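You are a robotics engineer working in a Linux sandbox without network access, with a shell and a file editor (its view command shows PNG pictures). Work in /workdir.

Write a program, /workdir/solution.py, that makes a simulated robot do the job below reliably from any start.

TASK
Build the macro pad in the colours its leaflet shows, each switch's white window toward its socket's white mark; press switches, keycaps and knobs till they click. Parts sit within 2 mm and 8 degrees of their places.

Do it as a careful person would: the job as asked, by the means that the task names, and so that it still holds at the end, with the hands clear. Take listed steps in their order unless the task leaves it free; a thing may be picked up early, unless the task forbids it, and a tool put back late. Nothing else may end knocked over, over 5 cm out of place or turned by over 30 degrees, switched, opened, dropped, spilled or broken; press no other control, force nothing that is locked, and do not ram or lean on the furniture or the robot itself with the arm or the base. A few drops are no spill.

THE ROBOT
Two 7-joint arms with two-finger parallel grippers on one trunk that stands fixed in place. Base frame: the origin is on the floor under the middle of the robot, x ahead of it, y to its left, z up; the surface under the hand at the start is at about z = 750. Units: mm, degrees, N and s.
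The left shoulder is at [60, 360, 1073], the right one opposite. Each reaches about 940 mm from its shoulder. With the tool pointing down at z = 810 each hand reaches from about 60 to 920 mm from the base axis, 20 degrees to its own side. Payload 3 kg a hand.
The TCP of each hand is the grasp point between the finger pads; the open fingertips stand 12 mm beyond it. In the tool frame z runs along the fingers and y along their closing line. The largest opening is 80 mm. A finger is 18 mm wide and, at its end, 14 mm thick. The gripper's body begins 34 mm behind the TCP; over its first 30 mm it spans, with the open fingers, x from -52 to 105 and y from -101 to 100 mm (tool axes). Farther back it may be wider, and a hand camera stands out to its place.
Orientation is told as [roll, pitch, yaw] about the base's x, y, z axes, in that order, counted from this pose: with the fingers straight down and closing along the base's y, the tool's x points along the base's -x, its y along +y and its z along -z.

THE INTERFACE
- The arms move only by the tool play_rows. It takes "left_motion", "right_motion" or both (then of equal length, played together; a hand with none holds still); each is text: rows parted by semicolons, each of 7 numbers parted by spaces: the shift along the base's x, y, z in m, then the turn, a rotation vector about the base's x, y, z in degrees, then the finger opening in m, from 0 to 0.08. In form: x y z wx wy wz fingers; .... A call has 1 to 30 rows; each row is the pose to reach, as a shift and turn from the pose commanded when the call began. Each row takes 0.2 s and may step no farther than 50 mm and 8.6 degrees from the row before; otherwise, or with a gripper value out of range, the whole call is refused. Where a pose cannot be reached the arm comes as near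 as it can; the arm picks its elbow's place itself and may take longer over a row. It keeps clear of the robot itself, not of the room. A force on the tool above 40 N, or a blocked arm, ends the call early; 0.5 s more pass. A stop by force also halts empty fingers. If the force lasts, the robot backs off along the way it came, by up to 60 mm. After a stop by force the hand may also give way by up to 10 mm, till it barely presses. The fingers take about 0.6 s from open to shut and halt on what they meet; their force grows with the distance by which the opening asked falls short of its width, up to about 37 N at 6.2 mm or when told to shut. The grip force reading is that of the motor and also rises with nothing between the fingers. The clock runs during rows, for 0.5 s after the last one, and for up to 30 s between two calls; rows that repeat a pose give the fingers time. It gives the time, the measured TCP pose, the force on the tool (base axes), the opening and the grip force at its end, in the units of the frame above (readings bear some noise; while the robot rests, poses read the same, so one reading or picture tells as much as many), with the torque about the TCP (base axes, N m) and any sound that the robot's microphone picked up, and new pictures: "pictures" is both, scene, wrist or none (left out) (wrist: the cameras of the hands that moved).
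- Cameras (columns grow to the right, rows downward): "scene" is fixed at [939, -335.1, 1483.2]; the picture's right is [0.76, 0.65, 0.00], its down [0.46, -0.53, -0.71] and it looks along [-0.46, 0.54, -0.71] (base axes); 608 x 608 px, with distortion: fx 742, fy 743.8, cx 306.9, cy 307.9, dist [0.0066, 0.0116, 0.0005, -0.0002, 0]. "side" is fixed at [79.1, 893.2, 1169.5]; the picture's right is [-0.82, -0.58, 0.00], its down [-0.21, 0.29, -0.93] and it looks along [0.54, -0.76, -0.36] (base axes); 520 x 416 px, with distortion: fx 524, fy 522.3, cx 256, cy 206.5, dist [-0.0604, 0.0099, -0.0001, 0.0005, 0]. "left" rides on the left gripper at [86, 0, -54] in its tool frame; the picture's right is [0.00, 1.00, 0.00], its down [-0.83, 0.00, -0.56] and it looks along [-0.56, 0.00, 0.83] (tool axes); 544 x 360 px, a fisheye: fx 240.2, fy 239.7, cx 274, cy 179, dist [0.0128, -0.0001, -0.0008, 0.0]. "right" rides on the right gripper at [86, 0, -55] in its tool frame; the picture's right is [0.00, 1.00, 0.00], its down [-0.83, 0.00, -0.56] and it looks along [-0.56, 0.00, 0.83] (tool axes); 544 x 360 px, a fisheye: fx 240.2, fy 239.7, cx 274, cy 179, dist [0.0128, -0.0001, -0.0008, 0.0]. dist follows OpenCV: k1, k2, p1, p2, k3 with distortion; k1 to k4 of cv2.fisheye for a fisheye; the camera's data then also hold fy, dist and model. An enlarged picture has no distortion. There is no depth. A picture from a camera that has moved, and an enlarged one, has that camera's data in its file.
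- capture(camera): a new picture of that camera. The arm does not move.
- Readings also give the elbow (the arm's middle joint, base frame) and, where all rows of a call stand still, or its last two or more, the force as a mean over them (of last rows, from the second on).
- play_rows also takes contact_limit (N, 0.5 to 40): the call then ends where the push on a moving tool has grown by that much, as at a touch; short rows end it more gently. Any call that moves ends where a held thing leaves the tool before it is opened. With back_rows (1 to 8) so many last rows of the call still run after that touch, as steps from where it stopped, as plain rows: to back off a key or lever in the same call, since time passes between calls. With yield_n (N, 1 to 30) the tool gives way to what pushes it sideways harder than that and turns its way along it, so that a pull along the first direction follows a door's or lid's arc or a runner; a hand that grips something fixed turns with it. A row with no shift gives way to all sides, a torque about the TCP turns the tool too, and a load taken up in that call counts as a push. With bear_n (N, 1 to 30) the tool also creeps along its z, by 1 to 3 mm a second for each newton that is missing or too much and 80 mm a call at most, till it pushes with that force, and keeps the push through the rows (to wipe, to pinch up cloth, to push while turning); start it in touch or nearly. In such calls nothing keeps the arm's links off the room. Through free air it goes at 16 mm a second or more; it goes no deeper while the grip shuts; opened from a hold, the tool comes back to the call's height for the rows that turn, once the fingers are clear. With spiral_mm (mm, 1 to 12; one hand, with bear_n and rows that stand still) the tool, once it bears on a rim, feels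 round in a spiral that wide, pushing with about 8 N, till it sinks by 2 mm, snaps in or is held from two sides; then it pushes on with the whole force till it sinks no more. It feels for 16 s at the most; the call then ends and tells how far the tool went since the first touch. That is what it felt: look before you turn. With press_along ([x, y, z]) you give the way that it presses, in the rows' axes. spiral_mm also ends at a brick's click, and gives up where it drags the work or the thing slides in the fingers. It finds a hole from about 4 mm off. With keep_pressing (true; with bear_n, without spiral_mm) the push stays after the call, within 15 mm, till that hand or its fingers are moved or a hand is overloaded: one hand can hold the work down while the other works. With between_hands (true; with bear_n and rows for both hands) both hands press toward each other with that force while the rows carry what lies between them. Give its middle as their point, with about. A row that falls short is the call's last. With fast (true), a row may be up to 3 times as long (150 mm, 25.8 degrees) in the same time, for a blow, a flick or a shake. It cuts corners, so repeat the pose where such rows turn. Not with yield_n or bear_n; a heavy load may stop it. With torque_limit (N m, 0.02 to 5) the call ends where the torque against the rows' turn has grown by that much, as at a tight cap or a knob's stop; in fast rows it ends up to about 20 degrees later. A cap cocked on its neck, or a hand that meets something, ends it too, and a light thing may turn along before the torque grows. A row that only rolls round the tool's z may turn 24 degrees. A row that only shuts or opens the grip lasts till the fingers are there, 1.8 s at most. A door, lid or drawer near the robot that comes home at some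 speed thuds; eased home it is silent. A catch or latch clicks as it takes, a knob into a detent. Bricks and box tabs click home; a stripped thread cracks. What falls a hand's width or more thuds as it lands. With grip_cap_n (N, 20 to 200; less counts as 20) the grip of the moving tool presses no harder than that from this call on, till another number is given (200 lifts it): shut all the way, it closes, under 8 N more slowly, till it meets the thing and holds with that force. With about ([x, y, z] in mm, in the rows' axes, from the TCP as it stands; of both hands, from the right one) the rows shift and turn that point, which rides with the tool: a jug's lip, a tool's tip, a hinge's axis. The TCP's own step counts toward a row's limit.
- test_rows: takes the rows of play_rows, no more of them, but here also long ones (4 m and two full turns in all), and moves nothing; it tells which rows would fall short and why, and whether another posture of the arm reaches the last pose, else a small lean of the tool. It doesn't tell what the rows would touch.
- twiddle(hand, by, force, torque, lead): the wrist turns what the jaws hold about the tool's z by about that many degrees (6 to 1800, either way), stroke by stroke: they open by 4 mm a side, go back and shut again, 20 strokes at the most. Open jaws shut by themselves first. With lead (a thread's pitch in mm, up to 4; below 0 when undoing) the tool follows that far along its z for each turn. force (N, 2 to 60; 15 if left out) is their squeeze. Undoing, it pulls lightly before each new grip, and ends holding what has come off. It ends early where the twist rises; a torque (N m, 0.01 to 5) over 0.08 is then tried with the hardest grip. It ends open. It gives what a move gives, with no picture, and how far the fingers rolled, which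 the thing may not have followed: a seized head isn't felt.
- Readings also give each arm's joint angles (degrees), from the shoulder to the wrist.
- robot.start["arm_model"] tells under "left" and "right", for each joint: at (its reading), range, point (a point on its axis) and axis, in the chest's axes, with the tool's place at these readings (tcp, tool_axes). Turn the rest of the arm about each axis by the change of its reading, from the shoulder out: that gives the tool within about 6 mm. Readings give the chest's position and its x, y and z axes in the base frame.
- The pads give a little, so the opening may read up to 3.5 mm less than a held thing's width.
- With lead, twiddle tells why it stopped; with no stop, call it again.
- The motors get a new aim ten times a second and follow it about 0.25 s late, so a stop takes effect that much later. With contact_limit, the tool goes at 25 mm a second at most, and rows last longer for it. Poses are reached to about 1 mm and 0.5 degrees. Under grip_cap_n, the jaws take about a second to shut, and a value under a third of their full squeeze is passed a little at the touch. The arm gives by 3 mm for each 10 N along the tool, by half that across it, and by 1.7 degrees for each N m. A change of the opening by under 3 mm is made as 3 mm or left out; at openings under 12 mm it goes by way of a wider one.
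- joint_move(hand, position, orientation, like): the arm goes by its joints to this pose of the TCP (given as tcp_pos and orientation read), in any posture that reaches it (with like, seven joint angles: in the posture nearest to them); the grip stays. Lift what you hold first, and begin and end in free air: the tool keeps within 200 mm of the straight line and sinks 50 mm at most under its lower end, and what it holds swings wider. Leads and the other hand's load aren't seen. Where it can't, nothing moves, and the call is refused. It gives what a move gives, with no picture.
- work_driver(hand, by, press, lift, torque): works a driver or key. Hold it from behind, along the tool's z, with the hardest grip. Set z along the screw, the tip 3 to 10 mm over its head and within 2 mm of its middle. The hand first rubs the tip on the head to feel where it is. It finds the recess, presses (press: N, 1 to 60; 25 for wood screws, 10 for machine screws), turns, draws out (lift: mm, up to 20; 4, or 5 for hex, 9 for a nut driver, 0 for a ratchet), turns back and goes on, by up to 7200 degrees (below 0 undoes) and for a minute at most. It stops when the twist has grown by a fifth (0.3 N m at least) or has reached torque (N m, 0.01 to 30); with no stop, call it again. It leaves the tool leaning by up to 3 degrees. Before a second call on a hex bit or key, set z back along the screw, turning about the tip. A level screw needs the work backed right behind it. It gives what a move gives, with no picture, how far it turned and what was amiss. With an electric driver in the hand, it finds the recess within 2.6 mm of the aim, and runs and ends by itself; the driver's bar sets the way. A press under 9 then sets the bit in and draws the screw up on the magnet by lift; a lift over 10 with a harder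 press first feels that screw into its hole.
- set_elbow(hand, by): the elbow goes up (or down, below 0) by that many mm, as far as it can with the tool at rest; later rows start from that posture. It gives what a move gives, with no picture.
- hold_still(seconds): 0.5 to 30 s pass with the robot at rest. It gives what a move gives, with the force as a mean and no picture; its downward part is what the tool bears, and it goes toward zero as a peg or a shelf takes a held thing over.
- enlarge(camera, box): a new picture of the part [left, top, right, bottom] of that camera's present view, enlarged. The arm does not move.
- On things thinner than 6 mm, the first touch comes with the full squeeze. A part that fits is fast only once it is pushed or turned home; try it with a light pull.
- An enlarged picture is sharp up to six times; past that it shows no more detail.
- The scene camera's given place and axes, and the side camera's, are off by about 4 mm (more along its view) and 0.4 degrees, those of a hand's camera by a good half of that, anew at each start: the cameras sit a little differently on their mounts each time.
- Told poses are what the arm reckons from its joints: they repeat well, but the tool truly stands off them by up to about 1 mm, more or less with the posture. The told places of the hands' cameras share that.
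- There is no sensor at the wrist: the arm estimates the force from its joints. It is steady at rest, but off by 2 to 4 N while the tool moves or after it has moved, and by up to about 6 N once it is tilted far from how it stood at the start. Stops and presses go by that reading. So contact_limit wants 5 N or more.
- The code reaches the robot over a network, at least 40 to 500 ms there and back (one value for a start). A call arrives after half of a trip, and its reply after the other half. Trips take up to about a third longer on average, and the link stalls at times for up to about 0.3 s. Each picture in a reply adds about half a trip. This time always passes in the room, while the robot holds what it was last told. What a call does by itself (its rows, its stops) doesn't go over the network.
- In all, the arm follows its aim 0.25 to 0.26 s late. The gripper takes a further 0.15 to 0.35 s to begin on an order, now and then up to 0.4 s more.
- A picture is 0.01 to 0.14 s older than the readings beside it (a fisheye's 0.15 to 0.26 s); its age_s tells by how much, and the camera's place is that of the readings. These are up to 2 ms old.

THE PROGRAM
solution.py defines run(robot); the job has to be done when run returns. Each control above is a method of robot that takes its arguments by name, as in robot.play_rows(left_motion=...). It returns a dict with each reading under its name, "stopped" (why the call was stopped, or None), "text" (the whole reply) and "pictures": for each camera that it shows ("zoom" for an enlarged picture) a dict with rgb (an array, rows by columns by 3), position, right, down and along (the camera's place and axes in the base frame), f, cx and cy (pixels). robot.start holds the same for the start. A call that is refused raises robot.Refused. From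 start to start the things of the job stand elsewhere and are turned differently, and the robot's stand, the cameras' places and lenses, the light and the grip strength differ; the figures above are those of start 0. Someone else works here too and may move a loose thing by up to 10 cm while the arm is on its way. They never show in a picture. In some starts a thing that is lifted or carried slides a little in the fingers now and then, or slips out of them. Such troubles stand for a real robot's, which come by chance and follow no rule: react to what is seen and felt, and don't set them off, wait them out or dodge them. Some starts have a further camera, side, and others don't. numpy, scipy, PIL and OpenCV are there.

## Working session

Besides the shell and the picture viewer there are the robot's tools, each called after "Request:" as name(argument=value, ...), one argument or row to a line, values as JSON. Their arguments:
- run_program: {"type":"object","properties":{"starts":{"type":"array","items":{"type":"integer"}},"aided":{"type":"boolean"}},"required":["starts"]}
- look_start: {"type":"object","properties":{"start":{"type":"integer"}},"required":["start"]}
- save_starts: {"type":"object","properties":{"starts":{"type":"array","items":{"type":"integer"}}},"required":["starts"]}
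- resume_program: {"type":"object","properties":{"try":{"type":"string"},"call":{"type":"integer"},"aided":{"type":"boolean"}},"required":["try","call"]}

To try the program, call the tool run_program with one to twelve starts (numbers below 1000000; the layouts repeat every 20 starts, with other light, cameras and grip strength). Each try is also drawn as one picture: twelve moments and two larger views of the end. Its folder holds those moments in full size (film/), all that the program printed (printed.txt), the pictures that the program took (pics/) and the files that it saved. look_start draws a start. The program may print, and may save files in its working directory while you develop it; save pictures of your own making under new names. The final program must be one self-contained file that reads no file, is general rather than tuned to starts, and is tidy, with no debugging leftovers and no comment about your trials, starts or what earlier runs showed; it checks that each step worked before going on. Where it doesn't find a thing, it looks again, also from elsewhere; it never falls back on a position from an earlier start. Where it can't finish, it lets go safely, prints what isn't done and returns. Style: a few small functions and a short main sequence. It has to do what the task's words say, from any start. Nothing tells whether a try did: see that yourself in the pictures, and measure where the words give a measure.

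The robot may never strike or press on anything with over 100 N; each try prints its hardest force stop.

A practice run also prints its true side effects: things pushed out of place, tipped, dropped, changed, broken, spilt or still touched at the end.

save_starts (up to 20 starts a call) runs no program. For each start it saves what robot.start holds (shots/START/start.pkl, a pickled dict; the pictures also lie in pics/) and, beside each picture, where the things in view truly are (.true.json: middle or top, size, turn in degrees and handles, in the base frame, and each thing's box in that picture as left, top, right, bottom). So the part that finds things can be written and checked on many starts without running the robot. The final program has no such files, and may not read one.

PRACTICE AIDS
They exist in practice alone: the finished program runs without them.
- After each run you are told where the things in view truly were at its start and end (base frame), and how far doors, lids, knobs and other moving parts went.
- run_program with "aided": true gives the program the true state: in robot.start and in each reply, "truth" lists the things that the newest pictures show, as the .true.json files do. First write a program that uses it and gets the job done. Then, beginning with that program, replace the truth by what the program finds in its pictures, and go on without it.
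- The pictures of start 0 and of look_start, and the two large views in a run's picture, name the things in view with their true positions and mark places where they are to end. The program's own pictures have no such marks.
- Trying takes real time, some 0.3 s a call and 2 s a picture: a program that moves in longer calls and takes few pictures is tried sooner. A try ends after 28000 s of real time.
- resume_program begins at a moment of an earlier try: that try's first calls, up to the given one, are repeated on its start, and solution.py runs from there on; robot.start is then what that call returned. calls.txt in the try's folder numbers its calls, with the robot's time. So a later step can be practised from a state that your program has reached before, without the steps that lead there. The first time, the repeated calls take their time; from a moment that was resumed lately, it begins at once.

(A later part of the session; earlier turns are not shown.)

```bash
cd /workdir/dev && cat src/d_job.py
```

```text
# Getting ready

class Bench:
    """The two hands and what is known of the case, the leaflet and the table."""

    def __init__(self, robot):
        self.left, self.right = Hand(robot, "left"), Hand(robot, "right")
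        self.hand, self.ready = self.left, []
        self.pad, self.sheet, self.first_surveys, self.last_spot = Pad(), None, [], {}

    def take(self, hand):
        (self.right if hand is self.left else self.left).park()
        self.hand = hand
        return hand

    def nearest(self, *points):
        return self.take(min(self.ready, key=lambda hand: max(hand.distance(point) for point in points)))

    def clearance(self, frame):
        """The room between the gripper's body and the leaflet."""
        body = [[x, y * side, 34] for x, y in ((25, 100), (-25, 100), (52, 25), (-105, 25)) for side in (1, -1)]
        points = apply(between(self.sheet, frame), body)
        return np.where((points[:, 0] > -385) & (points[:, 0] < 85), points[:, 2], 100).min()

    def room(self):
        """The least clearance over the places of the case."""
        return min(max(self.clearance(self.pad.frame @ pose((*spot, 12), turn)) for turn in (0, 180))
                   for spot in SOCKETS + SHAFTS)

    def strain(self, hand, frame):
        """How awkward a pose is for the wrist and how near it comes to the leaflet."""
        twist, clearance = abs(hand.twist(frame)), self.clearance(frame)
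        awkward = twist / 10 + 3 * max(twist - 135, 0) + 10 * max(4 - clearance, 0)
        return awkward + OUT_OF_RANGE * (twist > 157 or clearance < -15)


def survey(hand, spot):
    hand.travel(pose((*spot, 1030), 0, 20))
    return Survey(hand, spot, hand.look(box_corners(pose((*spot, PLATE)), 180, 180)))


def find_pad(hand, pad):
    """Seeks the case from above; returns the survey that shows it."""
    known = [] if pad.frame is None else [pad.nominal()]
    for spot in [frame[:2, 3] for frame in known] + SEARCH_SPOTS + [(500, 20), (500, 220)]:
        overview = survey(hand, spot)
        frame, quality = best_of(fit([overview.view], pad, guess, [5, 5, 3, 0, 0, 4], (6, 4, 2, 1.2))
                                 for guess in known + pad.guesses(overview.view, spot))
        note("find_pad", frame, quality); show("find", overview.view, frame, pad)  #D
        if quality > 0.55:
            pad.frame = pose((*overview.view.at_height(frame[:3, 3], PLATE)[:2], PLATE), yaw_of(frame))
            return overview
    raise Stuck("the case is not to be seen")


def read_leaflet(bench):
    hand, (x, y) = bench.take(bench.left), bench.pad.frame[:2, 3]
    for back, aside in ((20, 0), (50, -60), (50, 60), (90, -130), (90, 130)):
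        hand.travel(pose((x - back, y + aside, 930), 0, -30), opening=80)
        view = hand.look(box_corners(pose((x + 190, y + aside, 860)), 0, 240, -130, 130))
        bench.sheet = read_sheet(view, (x + 190, y, 860))
        parts = [] if bench.sheet is None else sheet_parts(view, bench.sheet)
        if len(parts) == 2 * len(SOCKETS) + len(SHAFTS):
            return parts
    raise Stuck("the leaflet cannot be read")


def calibrate(hand, pad):
    """Learns how the hand's camera truly sits, from four views of the case; tells whether they agreed."""
    for _ in range(3):
        views, middle = [], apply(pad.frame, (-10, 0, 0))
        for yaw, pitch, ahead, up in ((45, 0, 0, 70), (0, 30, 20, 110), (0, -15, -40, 70), (-90, 0, 0, 70)):
            hand.travel(pose(middle, yaw * hand.side) @ pose((ahead, 0, up), 0, pitch), opening=80)
            views.append(hand.look(box_corners(pad.frame @ pose((-15, 0, 0)), 60, 42)))
        frame, quality = fit(views, pad, pad.nominal(), [5, 5, 0.14, 0, 0, 3, 4, 4, 4, 0.3, 0.3, 0.3], (7, 5, 3, 1.5, 0.8))
        note("calibrate", hand.name, frame, quality, between(views[0].told, views[0].pose)[:3, 3])  #D
        if min(fit([view], pad, frame, [0.1, 0.1, 0.1], (0.8,))[1] for view in views) > 0.5:
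            pad.frame, hand.correction = frame, between(views[0].told, views[0].pose)
            return True
        find_pad(hand, pad)
    return False


def ready_hands(bench):
    for hand in (bench.right, bench.left):
        if hand.distance(bench.pad.frame[:3, 3]) < 740 and calibrate(bench.take(hand), bench.pad):
            bench.ready.append(hand)
    if not bench.ready:
        raise Stuck("the hands' cameras cannot measure the case")


def make_room(bench):
    """Draws the case a little nearer, by the fingertips behind it, so that the gripper clears the leaflet."""
    pad, hand = bench.pad, bench.nearest(bench.pad.frame[:3, 3])
    rim = apply(pad.frame, np.array(rectangle(0, 0, 0, 80, 47.5, 0, 40))[:, :3])
    behind = rim[np.abs(rim[:, 1] - pad.frame[1, 3]) < 16, 0].max() + 11
    hook = pose((behind, pad.frame[1, 3], PLATE + 7.5), pitch=-20)
    note("ROOM", bench.room(), bench.clearance(hook))  #D
    hand.travel(raised(hook, 14), opening=0)
    if hand.lower(hook[2, 3]) < 2:
        hand.move(pose((np.clip(bench.room() - 18, -48, 0), 0, 0)) @ hand.aim, step=4, contact_limit=25)


# Seeking

class Trail:
    """What helps to find a part again: surveys from before it was carried, and where and how it was set down."""

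    def __init__(self):
        self.surveys, self.free_spot, self.up = {}, None, np.zeros(3)


def in_trays(bench, part, spot):
    """Where the trays round the spot hold something like the part, the likeliest first."""
    now = survey(bench.nearest(spot), spot)
    picture, points, seen = now.view.flat(pose((*spot, PLATE + 13)), 200)
    inside, white = trays_in(picture, seen)
    now.hand.white = now.hand.white if white is None else white
    score = likeness(picture / now.hand.white, seen, part)
    note("sightings", part.colour, "trays", [(int(100 * score[p]), *map(int, points[p][:2])) for p in peaks_of(score, 0.05)[:6]])  #D
    return [Sighting(now, points[peak], True) for peak in peaks_of(score, 0.12)
            if inside[peak] and bench.clearance(pose(points[peak] + (45, 0, 55))) > 5][:4]


def newcomers(bench, part, surveys):
    """Takes the surveys again; returns where something like the part has appeared since, the likeliest first."""
    kind, ranked = part.kind, []
    for hand, spot, view in surveys:
        now = survey(bench.take(hand), spot)
        (before, _, was_seen), (picture, points, seen) = (one.flat(pose((*spot, RIM)), 200) for one in (view, now.view))
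        score = likeness(picture / hand.white, seen & was_seen, part, before / hand.white)
        keep_pair(before, picture, seen & was_seen, score, hand.white, part, spot)  #D
        for peak in peaks_of(score, 0.1):
            fitted = bench.pad.explains(now.view.at_height(points[peak], PLATE + kind.seat + kind.top / 2), kind)
            ranked.append((score[peak] - fitted, Sighting(now, points[peak], False)))
    note("sightings", part.colour, "new", [(int(100 * s), *map(int, x.point[:2])) for s, x in sorted(ranked, key=lambda one: -one[0])[:6]]) if surveys else 0  #D
    return [sighting for _, sighting in sorted(ranked, key=lambda one: -one[0])[:4]]


def sightings(bench, part, trail):
    """Looks for the part along its trail, then in the trays, then wherever the table has changed."""
    for _ in range(2):
        yield from newcomers(bench, part, trail.surveys.values())
        for spot in [bench.last_spot.get(part.kind.name, SEARCH_SPOTS[1 if part.kind is SWITCH else 2])] + SEARCH_SPOTS:
            yield from in_trays(bench, part, spot)
        yield from newcomers(bench, part, bench.first_surveys)


def glance(bench, hand, part, point):
    """The part's pose if it stands upright at the point, else None, and the view of it."""
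    kind = part.kind
    hand.travel(pose(point + (45, 0, 55)), opening=kind.width + 25)
    view = hand.look(box_corners(pose(point), 36, 36))
    found, quality = rough_pose(view, kind, point)
    note("rough", found, quality); show("rough", view, found, kind.standing)  #D
    real = (quality > (0.58 if kind is KNOB else 0.68) and shows_top(view, hand.white, found, part)
            and not bench.pad.explains(kind.middle(found), kind))
    note("REFUSED", hollow(view, found, kind), bench.pad.explains(kind.middle(found), kind), coloured(view, hand.white, found, part, 0.4)) if quality > 0.68 and not real else 0  #D
    return found if real else None, [view]


def study(bench, hand, part, sighting, up):
    """The part's pose, whichever way it lies, or None if it is not there, and three views of it."""
    kind, point, views = part.kind, sighting.point, []
    stands = [pose((*point[:2], TRAVEL + 15), yaw * hand.side) @ pose((35, 0, 0)) for yaw in (0, -80, 50)]
    lift = 2 * max(10 - min(map(bench.clearance, stands)), 0)
    for stand in stands:
        hand.travel(raised(stand, lift), opening=kind.width + 25)
        views.append(hand.look(box_corners(pose(point), 40, 40, -30, 5), bench.pad.blocks()))
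    ray = [sighting.survey.view.at_height(point, height) for height in range(TABLE + 5, TABLE + 48, 4)]
    found, quality = any_pose(views, hand.white, part, ray, up)
    note("LYING", pose(kind.middle(found)), quality, "tilt", np.degrees(np.arccos(min(found[2, 2], 1)))); show("lying", views[0], found, kind.lying); keep_study(ray, hand.white, part, bench.pad, found, up)  #D
    real = (quality > 0.42 and not bench.pad.explains(kind.middle(found), kind)
            and coloured(views[0], hand.white, found, part, 1.1 if kind is SWITCH else 0.4))
    note("REFUSED", False, bench.pad.explains(kind.middle(found), kind), coloured(views[0], hand.white, found, part, 1.1 if kind is SWITCH else 0.4)) if quality > 0.45 and not real else 0  #D
    return found if real else None, views


# Picking up

def choose_grasp(bench, hand, part, found, view):
    """The part's pose, turned to suit the best grasp, and the hand's pose relative to that; None if there is none."""
    options = [((found, None), -OUT_OF_RANGE)]
    for quarter in (0, 180) if part.kind is SWITCH else (0, 90, 180, 270):
        turned = found if part.kind is SWITCH else found @ pose(yaw=quarter)
        grip = pose((0, 0, part.kind.grip), quarter if part.kind is SWITCH else 0)
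        at_end = min(bench.strain(hand, bench.pad.place(part) @ pose(yaw=turn) @ grip) for turn in part.kind.turns)
        cost = at_end + bench.strain(hand, turned @ grip) + 200 * crowding(view, turned @ grip, part.kind)
        note("  option", quarter, cost, crowding(view, turned @ grip, part.kind), bench.clearance(turned @ grip))  #D
        options.append(((turned, grip), -cost))
    return best_of(options)[0]


def grasp_standing(bench, hand, part, found, view):
    """Takes a part that stands upright; returns its pose in the hand, or None."""
    kind = part.kind
    found, grip = choose_grasp(bench, hand, part, found, view)
    if grip is None:
        return None
    hand.travel(raised(found @ grip, max(26, PLATE + 25 - found[2, 3])))
    views = [view, hand.look(box_corners(found, 22, 22, -8, 24))]
    found, quality = fit_standing(views, kind, found, range(TABLE, TABLE + 45, 6))
    note("fine", found, quality); show("fine", views[1], found, kind.standing)  #D
    if (quality < (0.5 if kind is KNOB else 0.6) or hand.straddle(found @ grip, kind.width + 3, kind.top + 6) > 2
            or not hand.grip(kind.width)):
        return None
    held = between(hand.pose, found)
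    note("held", held, hand.gap)  #D
    return pose((held[0, 3] * (kind is not KNOB), 0, held[2, 3]), yaw_of(grip))


def free_spot_in(overview):
    """The middle of the emptiest stretch of table in the survey."""
    middle = np.array([*overview.spot, TABLE])
    clutter = cv2.blur(edginess(overview.view, pose(middle), 200), (181, 181))
    shifts = [(x, y) for y in (0, -50, 50, -100, 100) for x in (0, -30)]
    note("free", np.array([100 * clutter[200 + x, 200 + y] for x, y in shifts]))  #D
    return middle + (*min(shifts, key=lambda shift: round(clutter[200 + shift[0], 200 + shift[1]], 2)), 0)


def span(kind, held):
    """How wide a part is between the fingers, given its pose in the hand."""
    return np.ptp(apply(held, np.vstack(kind.lying.solids))[:, 1])


def skew(kind, held):
    """How far the fingers are from closing squarely on two sides of the part."""
    return 3 * abs(span(kind, held) - kind.width) + 40 * abs(held[1, 2])


def righting(held):
    """The lean of the hand that brings the part nearest to upright."""
    return np.clip(-lean_of(held), *LEANS)


def obstruction(obstacles, grasp, width, top):
    """How much the obstacles keep the fingers from reaching 8 mm below the part's top."""
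    along, across, _ = np.abs(apply(np.linalg.inv(grasp), obstacles)).T
    shortfalls = []
    for margin in (-2, 0, 2, 4):
        beyond = across - width / 2 - 17 - margin
        floors = (obstacles[:, 2] - (beyond > 0) * (20 + beyond)) * (along < 9 + margin) * (across > width / 2 + 2)
        shortfalls.append(np.clip(np.partition(floors, -10)[-10] + 8 - top, 0, 12))
    return np.mean(shortfalls)


def lying_grasps(bench, hand, kind, found, obstacles, may_lean):
    """Hand poses that take a fallen part, the best first."""
    middle, options = kind.middle(found), {}
    lowest = max(apply(found, np.vstack(kind.lying.solids))[:, 2].min(), TABLE)
    square = min(range(180), key=lambda yaw: skew(kind, between(pose(middle, yaw), found)))
    for yaw in range(0, 360, 15):
        level = pose(middle, square + yaw)
        leaning = np.clip(np.mean(LEANS) + lean_of(between(level, found)) / 2, *LEANS)
        asides = (0, 3, -3, 6, -6) + (9, -9, 11, -11) * (yaw % 90 == 0 and kind is not KNOB)
        for pitch, aside in [(leaning, 0)] * may_lean + [(0, aside) for aside in asides]:
            grasp = level @ pose(pitch=pitch) @ pose((aside, 0, 8))
            grasp[2, 3] = max(grasp[2, 3], lowest + (16.8 if pitch else 13.5))
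            held, toward_trays = between(grasp, found), grasp[0, 2] > 0.35
            cost = (bench.strain(hand, grasp) + skew(kind, held) + 2 * abs(aside) + 40 * toward_trays
                    + abs(lean_of(held) + righting(held)) / 3
                    + 6 * obstruction(obstacles, grasp, span(kind, held), kind.summit(found)))
            if cost < OUT_OF_RANGE:
                options.setdefault((yaw % 180, pitch, aside if yaw < 180 else -aside), []).append((grasp, -cost))
    note("plans", [(*map(int, k), int(-best_of(v)[1])) for k, v in sorted(options.items(), key=lambda kv: -best_of(kv[1])[1])[:6]])  #D
    return [grasp for grasp, _ in sorted(map(best_of, options.values()), key=lambda option: -option[1])]


def drag_free(bench, hand, kind, found, obstacles):
    """Sets the shut fingertips on a part that the open fingers cannot get round, and draws it toward the open."""
    walls = obstacles[obstacles[:, 2] > kind.summit(found) - 3, :2]
    top, ways = np.array([*kind.middle(found)[:2], kind.summit(found) + FINGERTIP]), ring(1, 1, 0, 4)

    def cramp(frame, points, wanted):
        rooms = np.linalg.norm(apply(frame, points)[:, None, :2] - walls, axis=2).min(1, initial=wanted)
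        return bench.strain(hand, frame) + 20 * (wanted - rooms).sum()

    way = min(ways, key=lambda way: cramp(pose(top + 24 * way), np.outer((0, -6, -12, -18), way), 25))
    tips = min((pose(top + 5 * shift, yaw) for shift in ways for yaw in range(0, 360, 30)),
               key=lambda tips: cramp(tips, [(0, 6, 0), (0, -6, 0)], 13))
    note("DRAG", tips, way, bench.strain(hand, tips))  #D
    if bench.strain(hand, tips) < OUT_OF_RANGE:
        hand.travel(raised(tips, TRAVEL - top[2]), opening=0)
        if hand.lower(top[2] - 5, step=3) < 9:
            hand.move(pose(24 * way - (0, 0, 1.5)) @ hand.aim, step=3, contact_limit=12)


def turn_up(bench, hand, kind, found, views, trail):
    """Moves a fallen or hemmed-in part to a free spot and turns it toward upright, or at least drags it free."""
    if trail.free_spot is None:
        trail.surveys["front"] = survey(hand, FRONT_SPOT)
        trail.free_spot = free_spot_in(trail.surveys["front"])
    obstacles = relief(views, bench.pad, kind.middle(found))
    may_lean = bool(np.linalg.norm(kind.middle(found) - trail.free_spot) < 80)
    for grasp in lying_grasps(bench, hand, kind, found, obstacles, may_lean)[:4]:
        width, height = span(kind, between(grasp, found)), TRAVEL - grasp[2, 3]
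        hand.travel(raised(grasp, height), width + 6)
        short = hand.straddle(grasp, width + 6, height)
        if short < 2 or hand.pose[2, 3] - FINGERTIP < kind.summit(found) - 2.5:
            hand.move(raised(hand.aim, min(short, 1)), rest=0)
            if hand.grip(width, 0.4 * width):
                held = between(hand.pose, found)
                note("TURN", grasp, righting(held))  #D
                hand.set_down(pose(trail.free_spot + (0, 0, 15), -55 * hand.side, righting(held)))
                trail.up = (hand.pose @ held)[:3, 2]
            return
    drag_free(bench, hand, kind, found, obstacles)


def pick(bench, part, trail):
    """Takes the part and returns its pose in the hand, or only works it toward upright and returns None."""
    for sighting in sightings(bench, part, trail):
        hand = bench.nearest(sighting.point, bench.pad.place(part)[:3, 3])
        found, views = (glance(bench, hand, part, sighting.point) if sighting.in_tray
                        else study(bench, hand, part, sighting, trail.up))
        if found is not None and sighting.in_tray:
            trail.surveys["tray"], bench.last_spot[part.kind.name] = sighting.survey, sighting.point[:2] - (20, 0)
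        if found is not None and found[2, 2] > UPRIGHT:
            held = grasp_standing(bench, hand, part, found, views[0])
            if held is not None:
                return held
            found, views = study(bench, hand, part, sighting, trail.up)
        if found is not None:
            turn_up(bench, hand, part.kind, found, views, trail)
            return None
    raise Stuck(f"the {part.colour} {part.kind.name} is not to be found")


# Fitting

def track_pad(hand, pad, blocks):
    """Measures the case anew from where the hand is; tells whether it was still there."""
    view = hand.look(box_corners(pad.frame, 80, 48), pad.blocks() + blocks)
    frame, quality = fit([view], pad, pad.nominal(), [4, 4, 0.5, 0, 0, 3], (5, 3, 1.5, 0.8))
    note("track", frame, quality); show("track", view, frame, pad)  #D
    if quality > 0.55:
        pad.frame = frame
    return quality > 0.55


def pose_in_hand(hand, kind, held):
    """Measures how the part sits in the fingers, where it may have slid."""
    view = hand.look(box_corners(hand.pose @ held, 16, 16, -6, 14))
    starts = [raised(hand.pose @ held, -slide) for slide in (0, 1.5, 3, 4.5, 6)]
    frame, quality = best_of(fit([view], kind.standing, start, [0.3, 0.3, 1, 0, 0.7], (1.2, 0.8)) for start in starts)
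    note("in hand", between(held, between(hand.pose, frame)), quality, hand.gap); show("held", view, frame, kind.standing)  #D
    return between(hand.pose, frame) if quality > 0.55 else held


def seat_pose(bench, hand, part, held):
    poses = [bench.pad.place(part) @ pose(yaw=turn) @ np.linalg.inv(held) for turn in part.kind.turns]
    return min(poses, key=lambda frame: bench.strain(hand, frame))


def feel_in(hand, kind, seat):
    """Lowers the part into its seat. Where it meets the rim, it lifts and tries a little to the other side."""
    hand.settle(raised(seat, hand.pose[2, 3] - seat[2, 3]))
    for most in np.linspace(2.3, min(kind.entry - 1, 4), 5):
        above = hand.lower(seat[2, 3] - 3) - 3
        miss = (hand.pose - seat)[:2, 3]
        note("TOUCH", kind.name, above, between(seat, hand.pose), hand.gap)  #D
        if np.linalg.norm(miss) > 3 or not -2 < above < 13 or not hand.holds(kind.width):
            return False
        if above < most or hand.pose[2, 3] < PLATE + FINGERTIP + 0.8:
            return True
        hand.move(raised(hand.aim, 3), step=3)
        hand.settle(pose((*-0.6 * miss / (np.linalg.norm(miss) + 1e-6), hand.pose[2, 3] - seat[2, 3])) @ seat)
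    return False


def insert(bench, hand, part, held):
    """Carries the part to its place and sets it in; tells whether it went in."""
    kind = part.kind
    for _ in range(4):
        hand.travel(raised(seat_pose(bench, hand, part, held), 44 - kind.seat))
        if not hand.holds(kind.width):
            note("DROP", part.colour, kind.name, hand.pose)  #D
            return False
        if not track_pad(hand, bench.pad, [kind.block(hand.pose @ held)]):
            find_pad(hand, bench.pad)
            if bench.room() < -5 or bench.strain(hand, seat_pose(bench, hand, part, held)) > OUT_OF_RANGE:
                return False
            continue
        hand.move(raised(seat_pose(bench, hand, part, held), kind.entry + 9), step=5, rest=2, contact_limit=10)
        held, hand.clicked = pose_in_hand(hand, kind, held), False
        if feel_in(hand, kind, seat_pose(bench, hand, part, held)):
            return True
    return False


def press(hand, pad, part):
    """Lets go of the part and pushes on its top with the shut fingers; tells whether it clicked home."""
    top = pose(pad.place(part)[:3, 3] + (0, 0, part.kind.crown + FINGERTIP), yaw_of(hand.aim))
    hand.release()
    hand.move(raised(top, 8), step=10, rest=0)
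    hand.move(opening=0, rest=0)
    on_top = abs(hand.lower(top[2, 3] - 14, 14, step=1.5) - 15) < 4.5
    note("PRESS", part.kind.name, 14, hand.clicked, hand.pose[2, 3] - top[2, 3])  #D
    for force in (22, 27, 30):
        if on_top and not hand.clicked:
            hand.move(rest=5, bear_n=force)
            note("PRESS", part.kind.name, force, hand.clicked, hand.pose[2, 3] - top[2, 3])  #D
    if on_top and not hand.clicked:
        hand.move(raised(hand.aim, -3.5), step=0.5, rest=4)
        note("PRESS", part.kind.name, 36, hand.clicked, hand.pose[2, 3] - top[2, 3])  #D
    hand.move(raised(hand.aim, 34), step=17, rest=0)
    return on_top and hand.clicked


def sits(hand, pad, part):
    """Whether a picture shows the part home at its place."""
    place = pad.place(part)
    hand.move(pose(place[:3, 3] + (0, 0, 40), yaw_of(hand.aim)), opening=30, step=12, rest=3)
    view = hand.look(box_corners(place, 20, 20, 0, 12), pad.blocks())
    frame, quality = fit([view], part.kind.standing, place, [0.3, 0.6, 2, 0, 0, 3], (3, 1.5, 0.8))
    note("SITS", part.kind.name, between(place, frame), quality); show("sits", view, frame, part.kind.standing)  #D
    return quality > 0.6 and np.abs(between(place, frame)[:2, 3]).max() < 1.3 and abs((frame - place)[2, 3]) < 0.7


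def fit_part(bench, part, hand, held):
    """Fits the part that the hand has just taken, or puts it back; tells whether it is home."""
    origin = hand.aim
    try:
        return insert(bench, hand, part, held) and (press(hand, bench.pad, part) or sits(hand, bench.pad, part))
    finally:
        if hand.loaded:
            hand.set_down(origin)


def install(bench, part):
    trail = Trail()
    for _ in range(14):
        note("=====", part.colour, part.kind.name, part.spot); dump(bench, part, trail)  #D
        overview = find_pad(bench.hand, bench.pad)
        if bench.room() < 0:
            make_room(bench)
            overview = find_pad(bench.hand, bench.pad)
        held = pick(bench, part, trail)
        if held is not None:
            trail.surveys["case"] = overview
            if fit_part(bench, part, bench.hand, held):
                bench.pad.parts.append(part)
                return
    raise Stuck(f"the {part.colour} {part.kind.name} could not be fitted")


def run(robot):
    bench, parts = Bench(robot), []
    try:
        find_pad(bench.take(bench.left), bench.pad)
        parts = read_leaflet(bench)
        ready_hands(bench)
        bench.first_surveys = [survey(bench.nearest(spot), spot) for spot in SEARCH_SPOTS + [FRONT_SPOT]]
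        _ALL[:] = parts  #D
        for part in parts:
            install(bench, part)
        print("The macro pad is built.")
    except (Stuck, robot.Refused) as trouble:
        missing = [f"{part.colour} {part.kind.name}" for part in parts if part not in bench.pad.parts]
        print(f"Not finished: {trouble}. Still to fit: {', '.join(missing) or 'all parts'}.")
    final_look(bench)  #D
    bench.left.park()
    bench.right.park()
```

Request:
resume_program(
  try="028_start3",
  call=649,
  aided=true,
)

```text
start 3: the program ran to its end; ended at 1575 s after 231 calls; force stops 2, the hardest at 102 N; side effects: none; picture: runs/030_start3/film.png
truly, at the start (base frame, mm): macro pad case middle [580.0, 100.0, 767.0], turned 79.0 degrees; red key switch middle [621.0, 430.0, 788.0], turned -90.0 degrees; white keycap middle [575.0, -104.0, 779.0], turned -89.0 degrees; red key switch middle [569.0, 380.0, 788.0], turned -90.0 degrees; yellow keycap middle [627.0, -153.0, 779.0], turned -89.0 degrees; red key switch middle [621.0, 330.0, 788.0], turned -90.0 degrees; orange keycap middle [576.0, -202.0, 779.0], turned -89.0 degrees; red key switch middle [569.0, 280.0, 788.0], turned -90.0 degrees; pink keycap middle [626.0, -55.0, 779.0], turned -89.0 degrees; blue key switch middle [569.0, 430.0, 788.0], turned -90.0 degrees; green keycap middle [628.0, -202.0, 779.0], turned -89.0 degrees; blue key switch middle [621.0, 380.0, 788.0], turned -90.0 degrees; teal keycap middle [574.0, -55.0, 779.0], turned -89.0 degrees; blue key switch middle [569.0, 330.0, 788.0], turned -90.0 degrees; purple keycap middle [627.0, -104.0, 779.0], turned -89.0 degrees; blue key switch middle [621.0, 280.0, 788.0], turned -90.0 degrees
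truly, at the end (base frame, mm): macro pad case middle [568.0, 104.0, 767.0], turned 78.0 degrees; red key switch middle [538.0, 49.0, 774.0], turned 78.0 degrees; white keycap middle [538.0, 49.0, 784.0], turned -12.0 degrees; red key switch middle [543.0, 76.0, 774.0], turned 78.0 degrees; yellow keycap middle [543.0, 76.0, 784.0], turned -103.0 degrees; red key switch middle [549.0, 102.0, 774.0], turned 78.0 degrees; orange keycap middle [549.0, 102.0, 784.0], turned -102.0 degrees; red key switch middle [555.0, 128.0, 774.0], turned 78.0 degrees; pink keycap middle [555.0, 128.0, 784.0], turned 168.0 degrees; blue key switch middle [579.0, 68.0, 774.0], turned 78.0 degrees; green keycap middle [628.0, -205.0, 779.0], turned -90.0 degrees; blue key switch middle [573.0, 41.0, 774.0], turned 78.0 degrees; teal keycap middle [575.0, -59.0, 779.0], turned -90.0 degrees; blue key switch middle [590.0, 121.0, 774.0], turned 78.0 degrees; purple keycap middle [627.0, -107.0, 779.0], turned -90.0 degrees; blue key switch middle [584.0, 94.0, 774.0], turned 78.0 degrees
done pink keycap
```

```bash
cd /workdir/dev && cat x_resume.py | head -40; cat ../runs/030_start3/printed.txt | tail -5; cat lg.sh; ./lg.sh 030_start3 0 300 170 | head -90
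```

```text
from numpy import array, float32
import base64
_S = {'frame': array([[ 1.59530925e-01, -9.87192931e-01,  0.00000000e+00,
         5.74692949e+02],
       [ 9.87192931e-01,  1.59530925e-01,  0.00000000e+00,
         1.00325556e+02],
       [ 0.00000000e+00,  0.00000000e+00,  1.00000000e+00,
         7.72700000e+02],
       [ 0.00000000e+00,  0.00000000e+00,  0.00000000e+00,
         1.00000000e+00]]), 'done': [('switch', 'red', (-60, 18)), ('switch', 'red', (-33, 18)), ('switch', 'red', (-6, 18)), ('switch', 'red', (21, 18)), ('switch', 'blue', (-60, -18)), ('switch', 'blue', (-33, -18)), ('switch', 'blue', (-6, -18)), ('switch', 'blue', (21, -18)), ('keycap', 'white', (-60, 18)), ('keycap', 'yellow', (-33, 18)), ('keycap', 'orange', (-6, 18))], 'todo': [('keycap', 'pink', (21, 18)), ('keycap', 'green', (-60, -18)), ('keycap', 'teal', (-33, -18)), ('keycap', 'purple', (-6, -18)), ('keycap', 'black', (21, -18)), ('knob', 'gold', (58, 22)), ('knob', 'silver', (58, -22))], 'all': [('switch', 'red', (-60, 18)), ('switch', 'red', (-33, 18)), ('switch', 'red', (-6, 18)), ('switch', 'red', (21, 18)), ('switch', 'blue', (-60, -18)), ('switch', 'blue', (-33, -18)), ('switch', 'blue', (-6, -18)), ('switch', 'blue', (21, -18)), ('keycap', 'white', (-60, 18)), ('keycap', 'yellow', (-33, 18)), ('keycap', 'orange', (-6, 18)), ('keycap', 'pink', (21, 18)), ('keycap', 'green', (-60, -18)), ('keycap', 'teal', (-33, -18)), ('keycap', 'purple', (-6, -18)), ('keycap', 'black', (21, -18)), ('knob', 'gold', (58, 22)), ('knob', 'silver', (58, -22))], 'sheet': array([[ 2.22044605e-16,  5.00000000e-01, -8.66025404e-01,
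         7.12734261e+02],
       [-1.00000000e+00,  1.11022302e-16, -1.92296269e-16,
        -3.73701954e+01],
       [ 0.00000000e+00,  8.66025404e-01,  5.00000000e-01,
         8.11499299e+02],
       [ 0.00000000e+00,  0.00000000e+00,  0.00000000e+00,
         1.00000000e+00]]), 'last': {'switch': array([547., 331.]), 'keycap': array([606., -57.])}, 'hand': 'left', 'first': [('left', (560.0, 110.0), 25), ('left', (560.0, 390.0), 27), ('right', (560.0, -170.0), 30), ('left', (370.0, 50.0), 33)], 'trail': ({'tray': ('right', (556.0, -202.0), 614), 'case': ('right', (573.619933541903, 100.80680974753002), 612), 'front': ('left', (370.0, 50.0), 641)}, array([370,  50, 750]), array([0., 0., 0.])), 'ready': ['right', 'left'], 'hands': {'left': (array([[ 9.99993086e-01,  2.33810037e-03,  2.89154497e-03,
        -3.09131356e+00],
       [-2.35045710e-03,  9.99988089e-01,  4.27741160e-03,
        -1.22855754e+00],
       [-2.88150952e-03, -4.28417848e-03,  9.99986671e-01,
         1.81475663e+00],
       [ 0.00000000e+00,  0.00000000e+00,  0.00000000e+00,
         1.00000000e+00]]), array([231.39005962, 222.76232489, 221.25475084]), 5.0, array([[ 4.22618262e-01,  9.06307787e-01,  0.00000000e+00,
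         5.99480224e+02],
       [-9.06307787e-01,  4.22618262e-01,  0.00000000e+00,
         9.33864770e+00],
       [ 0.00000000e+00,  0.00000000e+00,  1.00000000e+00,
         7.63600000e+02],
       [ 0.00000000e+00,  0.00000000e+00,  0.00000000e+00,
         1.00000000e+00]])), 'right': (array([[ 9.99983489e-01, -5.69644835e-03,  7.56003026e-04,
         1.00263450e+00],
       [ 5.69501614e-03,  9.99982010e-01,  1.88326815e-03,
         2.23791835e+00],
       [-7.66717365e-04, -1.87893161e-03,  9.99997941e-01,
         1.58665876e+00],
       [ 0.00000000e+00,  0.00000000e+00,  0.00000000e+00,
         1.00000000e+00]]), array([251.96854441, 237.04202586, 222.51900338]), 0, array([[ 1.00e+00,  0.00e+00,  0.00e+00,  4.20e+02],
       [ 0.00e+00,  1.00e+00,  0.00e+00, -4.50e+02],
done pink keycap
#!/bin/bash
awk -v a=$2 -v b=$3 '{n=substr($1,2)+0} n>=a&&n<=b' /workdir/runs/$1/log.txt | sed -E "s/\['stopped in row ([0-9]+).*as much as was asked.*/TOUCHED \1/; s/\['heard: snap.*/SNAP/; s/\{'contact_limit': ([0-9]+)\}/lim\1/; s/ t[0-9]+ / /; s/    \././; s/([0-9]\.[0-9])0\b/\1/g" | cut -c1-${4:-150}
#0 ===== pink keycap (21, 18)
#1. l [599.7 9.2 824.4|r-0.2 p0.2 y-65.1] err [ 0.22 -0.14  0.4 ] gap 4.1 F [1.3, 0.7, -0.3]  
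#2. l [575.1 99.3 1030.8|r-0.3 p20.2 y-0.4] err [ 0.41 -1.03  0.8 ] gap 4.1 F [1.5, 0.4, 0.3]  
#3 find_pad [567.78 104.99 772.35|r0.0 p0.0 y77.9] 0.91
#4. l [420.4 449.8 1020.3|r-0.2 p0.1 y-0.4] err [ 0.4 -0.2  0.3] gap 4.1 F [0.6, -0.1, -0.5]  
#5. r [555.9 -201.8 1029.7|r0.2 p19.5 y0.2] err [-0.1  0.2 -0.3] gap 0.0 F [0.7, -2.1, -2.0]  
#7. r [573.1 101.1 1029.9|r0.1 p19.4 y0.1] err [-0.52  0.29 -0.1 ] gap 0.0 F [0.0, -1.6, -2.0]  
#9. r [419.4 -450.5 1019.7|r0.0 p-0.3 y-0.1] err [-0.6 -0.5 -0.3] gap 0.0 F [-0.1, -1.3, -2.2]  
#10. l [370.4 49.5 1030.7|r-0.3 p19.9 y-0.3] err [ 0.4 -0.5  0.7] gap 4.1 F [1.9, -0.2, 0.3]  
#11 sightings pink new [(31, 606, -9), (22, 511, 53), (18, 572, 41), (17, 577, 67), (15, 582, 93), (13, 554, 124)]
#12. l [642.2 -9.6 839.5|r-0.1 p0.2 y-0.3] err [ 0.58 -0.41  0.5 ] gap 43.0 F [0.9, 0.7, -0.5]  
#14. l [613.8 -44.3 839.2|r-0.4 p0.1 y-80.3] err [ 1.1  -0.64  0.2 ] gap 43.0 F [2.7, 0.7, 0.3]  
#16. l [629.7 16.7 840.0|r-0.3 p0.3 y49.8] err [ 0.58 -0.92  1.  ] gap 43.0 F [1.6, 0.7, -1.4]  
#17 LYING [610.69 -16.88 757.19|r0.0 p0.0 y0.0] 0.73 tilt 176.17
#17 TRUTH []
#17 plans [(90, 0, 0, 128), (90, 0, -3, 134), (90, 0, 3, 134), (75, 0, 0, 137), (90, 0, -6, 140), (90, 0, 6, 140)]
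#18. l [611.8 -17.1 824.5|r-0.2 p0.3 y-24.3] err [ 1.11 -0.22  0.5 ] gap 24.0 F [1.9, 1.1, -0.6]  
#19. l [611.8 -17.1 824.6|r-0.2 p0.3 y-24.2] err [ 1.11 -0.22  0.6 ] gap 24.0 F [1.9, 1.0, -0.6] lim10 
#20. l [610.5 -17.6 824.3|r-0.2 p0.3 y-24.2] err [ 0.92 -0.94  0.9 ] gap 24.0 F [1.9, 1.1, -0.8]  
#21. l [609.8 -16.4 823.3|r-0.2 p0.3 y-24.2] err [ 0.03 -0.46  0.2 ] gap 24.0 F [1.8, 0.8, -0.8]  
#22. l [610.4 -16.8 792.4|r-0.2 p0.3 y-24.2] err [ 0.63 -0.86 27.41] gap 24.0 F [0.3, 0.5, -0.7] lim7 TOUCHED 13
#22 BLOCKED 27.21 [-0.29  0.08]
#23. l [610.7 -16.6 824.1|r-0.2 p0.3 y-24.2] err [0.3 0.2 0.1] gap 24.0 F [1.2, 2.2, -1.9]  
#24. l [613.5 -17.9 824.1|r0.2 p-0.1 y-24.2] err [0.07 0.2  0.1 ] gap 24.0 F [1.4, 2.3, -0.8]  
#25. l [613.5 -17.8 824.2|r0.1 p-0.1 y-24.2] err [0.07 0.3  0.2 ] gap 24.0 F [1.4, 2.3, -0.8] lim10 
#26. l [613.5 -17.6 792.7|r0.1 p-0.1 y-24.2] err [ 0.07  0.5  27.71] gap 24.0 F [1.5, 1.4, -0.5] lim7 TOUCHED 13
#26 BLOCKED 27.51 [0.07 0.5 ]
#27. l [613.5 -17.7 823.8|r0.1 p-0.1 y-24.2] err [ 0.  -0.1 -0.2] gap 24.0 F [1.5, 1.5, -0.2]  
#28. l [607.9 -15.3 824.1|r0.1 p-0.1 y-23.7] err [-0.05  0.36  0.1 ] gap 24.0 F [2.3, 1.4, 0.6]  
#29. l [607.9 -15.3 824.0|r0.1 p-0.1 y-23.7] err [-0.05  0.36  0.  ] gap 24.0 F [2.3, 1.3, 0.5] lim10 
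#30. l [608.1 -16.3 823.8|r0.1 p-0.1 y-23.7] err [ 0.1  -0.28 -0.2 ] gap 24.0 F [2.2, 1.6, 0.5]  
#31. l [608.1 -15.6 824.0|r0.1 p-0.1 y-23.7] err [ 0.25 -0.22 -0.2 ] gap 24.0 F [2.1, 1.6, 0.2]  
#32. l [608.1 -15.2 792.6|r0.1 p-0.1 y-23.7] err [ 0.25  0.18 27.21] gap 24.0 F [0.7, -0.1, 0.0] lim7 TOUCHED 13
#32 BLOCKED 27.41 [0.15 0.46]
#33. l [608.5 -15.5 824.4|r0.2 p-0.1 y-23.7] err [ 0.4 -0.3  0.4] gap 24.0 F [0.4, -0.4, -0.3]  
#34. l [610.4 -17.6 824.4|r-0.3 p0.2 y-39.1] err [-0.29 -0.72  0.4 ] gap 28.1 F [1.8, 1.0, 0.4]  
#35. l [610.4 -17.5 824.4|r-0.3 p0.2 y-39.1] err [-0.29 -0.62  0.4 ] gap 28.1 F [1.8, 1.0, 0.4] lim10 
#36. l [611.0 -16.3 823.3|r-0.3 p0.2 y-39.1] err [ 0.02 -0.04 -0.3 ] gap 28.1 F [1.9, 1.1, 0.3]  
#37. l [610.4 -17.9 824.6|r-0.3 p0.2 y-39.1] err [-0.27 -1.06  0.3 ] gap 28.1 F [1.7, 0.7, -0.4]  
#38. l [610.7 -17.2 792.8|r-0.3 p0.2 y-39.1] err [ 0.03 -0.36 27.91] gap 28.1 F [1.0, 0.6, 0.4] lim7 TOUCHED 13
#38 BLOCKED 27.61 [ 0.01 -0.32]
#38 DRAG [608.78 -12.26 774.65|r0.0 p0.0 y-90.0] [0.38 0.92 0.  ] 21.07
#39. l [610.5 -17.4 823.8|r-0.2 p0.1 y-39.1] err [-0.2 -0.2 -0.2] gap 28.1 F [0.5, -0.7, -0.9]  
#40. l [608.7 -12.6 823.4|r0.4 p-0.2 y-90.0] err [-0.08 -0.34 -0.6 ] gap 0.0 F [2.1, 0.3, -1.9]  
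#41. l [608.7 -12.6 771.9|r0.4 p-0.1 y-90.0] err [-0.08 -0.34  1.65] gap 0.0 F [1.0, 2.1, 2.9] lim7 
#42. l [618.3 7.6 771.8|r0.5 p-0.3 y-90.1] err [ 0.34 -2.31  3.05] gap 0.0 F [0.5, -1.4, 7.2] lim12 
#42 ===== pink keycap (21, 18)
#43. l [618.2 10.1 820.3|r0.3 p-0.1 y-90.0] err [-0.1  2.5 -3.7] gap 0.0 F [1.2, -0.5, -0.6]  
#44. l [567.3 104.5 1030.4|r-0.2 p20.1 y0.1] err [-0.42 -0.48  0.4 ] gap 0.0 F [1.3, 0.3, -0.2]  
#45 find_pad [568.01 104.98 772.46|r0.0 p0.0 y77.9] 0.92
#46. l [419.4 449.5 1020.5|r-0.3 p0.1 y0.0] err [-0.6 -0.5  0.5] gap 0.0 F [0.4, 0.8, -0.6]  
#47. r [555.6 -201.8 1029.7|r0.3 p19.6 y-0.2] err [-0.4  0.2 -0.3] gap 0.0 F [0.5, -0.6, -0.8]  
#49. r [573.6 101.2 1029.7|r0.0 p19.7 y-0.3] err [-0.02  0.39 -0.3 ] gap 0.0 F [0.9, -0.9, -0.7]  
#51. r [419.6 -449.9 1019.7|r-0.1 p-0.3 y0.0] err [-0.4  0.1 -0.3] gap 0.0 F [0.4, -0.2, -2.0]  
#52. l [369.3 49.0 1030.2|r0.0 p20.0 y0.3] err [-0.7 -1.   0.2] gap 0.0 F [2.0, 0.3, 0.3]  
#53 sightings pink new [(65, 614, -10), (52, 615, 8), (19, 572, 41), (17, 577, 67), (13, 582, 93), (13, 554, 124)]
#54. l [648.7 -10.2 839.0|r0.1 p-0.1 y-0.1] err [-0.3 -0.2  0. ] gap 43.0 F [1.1, 0.4, -0.7]  
#56. l [619.4 -44.4 839.1|r-0.2 p-0.1 y-80.1] err [-0.68  0.07  0.1 ] gap 43.0 F [2.8, 0.4, -1.2]  
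#58. l [636.3 16.4 838.9|r-0.3 p-0.2 y50.0] err [-0.2  -0.41 -0.1 ] gap 43.0 F [1.2, 0.6, -0.6]  
#59 LYING [619.89 3.76 757.33|r0.0 p0.0 y0.0] 0.7 tilt 168.08
#59 TRUTH [('pink keycap', [620.0, 3.0, 755.0], 180, -113.0)]
#59 plans [(90, 0, 11, 99), (90, 0, 6, 103), (90, 0, 9, 106), (75, 0, 3, 107), (75, 0, 6, 108), (90, 0, 0, 108)]
#60. l [609.2 7.8 824.2|r-0.2 p-0.3 y-22.8] err [-0.56 -0.25  0.2 ] gap 25.0 F [1.0, 1.8, -1.8]  
#61. l [609.2 7.8 824.3|r-0.2 p-0.3 y-22.8] err [-0.56 -0.25  0.3 ] gap 25.0 F [1.0, 1.7, -1.7] lim10 
#62. l [610.5 8.4 824.3|r-0.2 p-0.3 y-22.8] err [0.18 0.09 0.6 ] gap 25.0 F [0.7, 1.6, -1.7]  
#63. l [609.2 7.9 823.2|r-0.2 p-0.3 y-22.8] err [-0.38 -0.06 -0.2 ] gap 25.0 F [0.7, 1.7, -1.8]  
#64. l [609.4 8.2 766.3|r-0.4 p-0.3 y-22.8] err [-0.18  0.24  0.77] gap 24.7 F [2.0, 2.4, 2.3] lim7 
#65. l [609.2 8.4 766.0|r-0.3 p-0.3 y-22.8] err [-0.38  0.44 -0.5 ] gap 24.7 F [2.1, 1.8, -0.1]  
#66. l [609.4 7.5 767.2|r-0.3 p-0.3 y-22.8] err [-0.18 -0.46  0.7 ] gap 17.0 F [1.9, 0.3, 0.8]  
#66 TURN [609.76 8.05 765.33|r0.0 p0.0 y-23.0] -33.0
#67. l [609.3 8.4 823.7|r-0.3 p-0.2 y-22.8] err [-0.28  0.44 -0.3 ] gap 17.0 F [1.7, 0.9, -1.7]  
#68. l [369.8 49.7 824.9|r-0.1 p-33.2 y-54.9] err [-0.2 -0.3  0.9] gap 17.0 F [1.6, 2.8, -0.7]  
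#69. l [369.6 49.3 780.8|r-0.0 p-33.2 y-54.9] err [-0.4 -0.7 -0.2] gap 17.0 F [0.7, 1.2, -0.1] lim10 
#70. l [369.5 49.5 764.7|r0.0 p-33.2 y-55.0] err [-0.5 -0.5  5.5] gap 17.0 F [1.3, 1.6, 0.4] lim7 TOUCHED 11
#71. l [369.5 49.5 764.7|r-0.0 p-33.2 y-54.9] err [0. 0. 0.] gap 22.1 F [1.2, 1.8, -0.3]  
#71 ===== pink keycap (21, 18)
#72. l [370.1 50.0 823.8|r0.0 p-33.1 y-54.9] err [ 0.6  0.5 -0.2] gap 22.1 F [1.3, 0.8, 0.2]  
#73. l [567.6 105.0 1030.4|r-0.4 p20.2 y-0.1] err [-0.36  0.02  0.4 ] gap 22.1 F [1.0, -0.8, 0.2]  
#74 find_pad [568.25 104.72 772.68|r0.0 p0.0 y77.9] 0.91
#75. l [420.0 450.2 1019.9|r-0.1 p0.4 y-0.2] err [ 0.   0.2 -0.1] gap 22.1 F [0.9, 0.3, 0.4]  
#76. r [555.2 -201.6 1029.7|r0.0 p19.8 y0.0] err [-0.8  0.4 -0.3] gap 0.0 F [-0.9, -1.1, -1.6]  
#78. r [573.2 100.9 1029.7|r0.0 p19.7 y-0.1] err [-0.42  0.09 -0.3 ] gap 0.0 F [-0.8, -1.4, -1.4]  
#80. r [419.6 -450.1 1020.0|r-0.1 p-0.4 y0.1] err [-0.4 -0.1  0. ] gap 0.0 F [-0.5, -2.2, 0.0]  
#81. l [370.7 50.1 1030.4|r-0.1 p19.9 y-0.1] err [0.7 0.1 0.4] gap 22.1 F [0.4, 0.6, -0.9]  
#82 sightings pink new [(76, 392, 36), (72, 377, 33), (28, 539, 78), (23, 511, 45), (20, 562, 44), (19, 572, 41)]
#83. l [428.0 36.8 838.9|r-0.1 p0.2 y-0.0] err [ 0.38 -0.01 -0.1 ] gap 42.0 F [1.2, 2.1, -0.8]  
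#85. l [399.1 2.5 839.0|r0.0 p0.2 y-80.0] err [0.4  0.16 0.  ] gap 42.0 F [1.5, 2.1, 0.0]  
#87. l [415.5 63.7 839.3|r-0.3 p0.0 y50.0] err [0.38 0.08 0.3 ] gap 42.0 F [0.9, 0.3, -1.2]  
#88 LYING [381.86 32.56 757.4|r0.0 p0.0 y0.0] 0.86 tilt 178.93
#88 TRUTH [('pink keycap', [379.0, 36.0, 760.0], 147, -144.0)]
```

View /workdir/runs/030_start3/film.png

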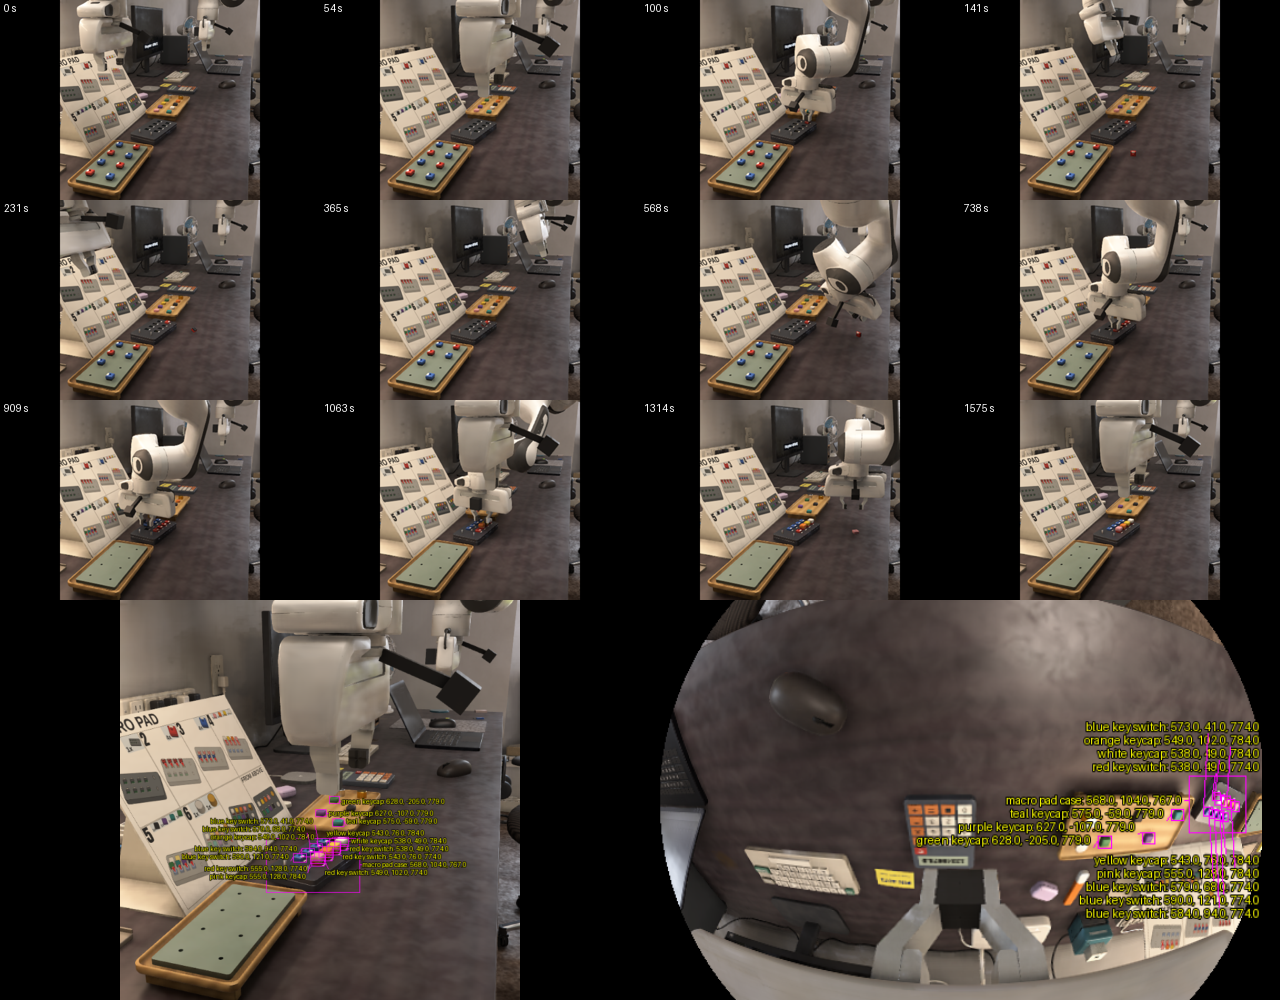

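```bash
cd /workdir/dev && grep -n "N;\|above 40\|force on the tool" ../runs/028_start3/log.txt | cut -c1-260 | head; grep -n "stopped" ../runs/028_start3/log.txt | grep -v "as much as\|grown" | cut -c1-260 | head -8; ls ../runs/028_start3 | grep -v "^[ofvsy][0-9]"
```

```text
50:#54    . l t92 [550.70 46.20 784.40|r0.1 p0.0 y-101.1] err [0.1  0.12 4.85] gap 14.60 F [1.1, -0.1, -0.1] {'contact_limit': 7} ['stopped in row 10 (left hand): the force on the tool changed by as much as was asked; the commanded pose now l']
55:#58    . l t99 [551.40 45.50 795.70|r0.1 p0.0 y-101.1] err [ 0.87 -0.22 14.71] gap 0.00 F [1.1, -0.4, 2.6] {'contact_limit': 14} ['stopped in row 10 (left hand): the force on the tool changed by as much as was asked; the commanded pose now l']
105:#101    . l t179 [370.10 50.50 765.90|r0.8 p51.9 y-54.5] err [0.1 0.5 6.8] gap 14.60 F [2.6, -0.5, 1.0] {'contact_limit': 7} ['stopped in row 10 (left hand): the force on the tool changed by as much as was asked; the commanded pose now l']
154:#150    . l t274 [370.10 49.30 766.00|r-0.3 p34.0 y-55.2] err [ 0.1 -0.7  6.9] gap 14.60 F [2.9, -0.8, 1.9] {'contact_limit': 7} ['stopped in row 10 (left hand): the force on the tool changed by as much as was asked; the commanded pose now l']
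188:#183    . l t335 [555.40 72.30 784.30|r-0.1 p0.1 y-100.8] err [-0.35  0.16  4.5 ] gap 14.60 F [1.1, -0.8, 0.0] {'contact_limit': 7} ['stopped in row 10 (left hand): the force on the tool changed by as much as was asked; the commanded pose now l']
193:#187    . l t341 [557.40 71.90 799.80|r-0.1 p0.1 y-100.7] err [ 1.74 -0.06 18.77] gap 9.80 F [3.0, 0.4, 4.7] {'contact_limit': 14} ['stopped in row 5 (left hand): the force on the tool passed its limit at 102 N (the readings are from after the']
195:#188    . l t341 [556.20 72.30 799.00|r-0.2 p0.2 y-100.8] err [-1.2  0.4 -0.8] gap 0.00 F [1.6, 0.4, -0.2] {'bear_n': 22} ['stopped in row 1 (left hand): the force on the tool passed its limit at 40 N (the readings are from after the ']
224:#214    . l t389 [554.50 72.10 794.40|r0.1 p0.0 y-10.8] err [-0.07 -1.11  8.99] gap 22.10 F [1.2, 0.0, 2.3] {'contact_limit': 7} ['stopped in row 12 (left hand): the force on the tool changed by as much as was asked; the commanded pose now l']
230:#219    . l t397 [555.20 72.50 794.60|r0.1 p0.0 y-26.2] err [0.12 0.59 9.29] gap 25.00 F [1.9, 1.0, 1.6] {'contact_limit': 7} ['stopped in row 12 (left hand): the force on the tool changed by as much as was asked; the commanded pose now l']
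235:#223    . l t404 [558.00 72.20 790.80|r0.0 p0.0 y-11.0] err [0.17 0.47 4.89] gap 22.10 F [3.1, 0.1, 0.1] {'contact_limit': 7} ['stopped in row 13 (left hand): the force on the tool changed by as much as was asked; the commanded pose now l']
193:#187    . l t341 [557.40 71.90 799.80|r-0.1 p0.1 y-100.7] err [ 1.74 -0.06 18.77] gap 9.80 F [3.0, 0.4, 4.7] {'contact_limit': 14} ['stopped in row 5 (left hand): the force on the tool passed its limit at 102 N (the readings are from after the']
195:#188    . l t341 [556.20 72.30 799.00|r-0.2 p0.2 y-100.8] err [-1.2  0.4 -0.8] gap 0.00 F [1.6, 0.4, -0.2] {'bear_n': 22} ['stopped in row 1 (left hand): the force on the tool passed its limit at 40 N (the readings are from after the ']
3367:#3059    . l t5628 [366.50 145.20 764.20|r0.0 p0.1 y-35.7] err [-0.42 -0.64  6.01] gap 17.00 F [0.7, -0.8, 1.1] {'contact_limit': 7} ['stopped in row 10 (left hand): the force on the tool passed its limit at 40 N (the readings are from after the']
calls.txt
film
film.png
final.jpg
log.txt
pics
printed.txt
solution.py
```

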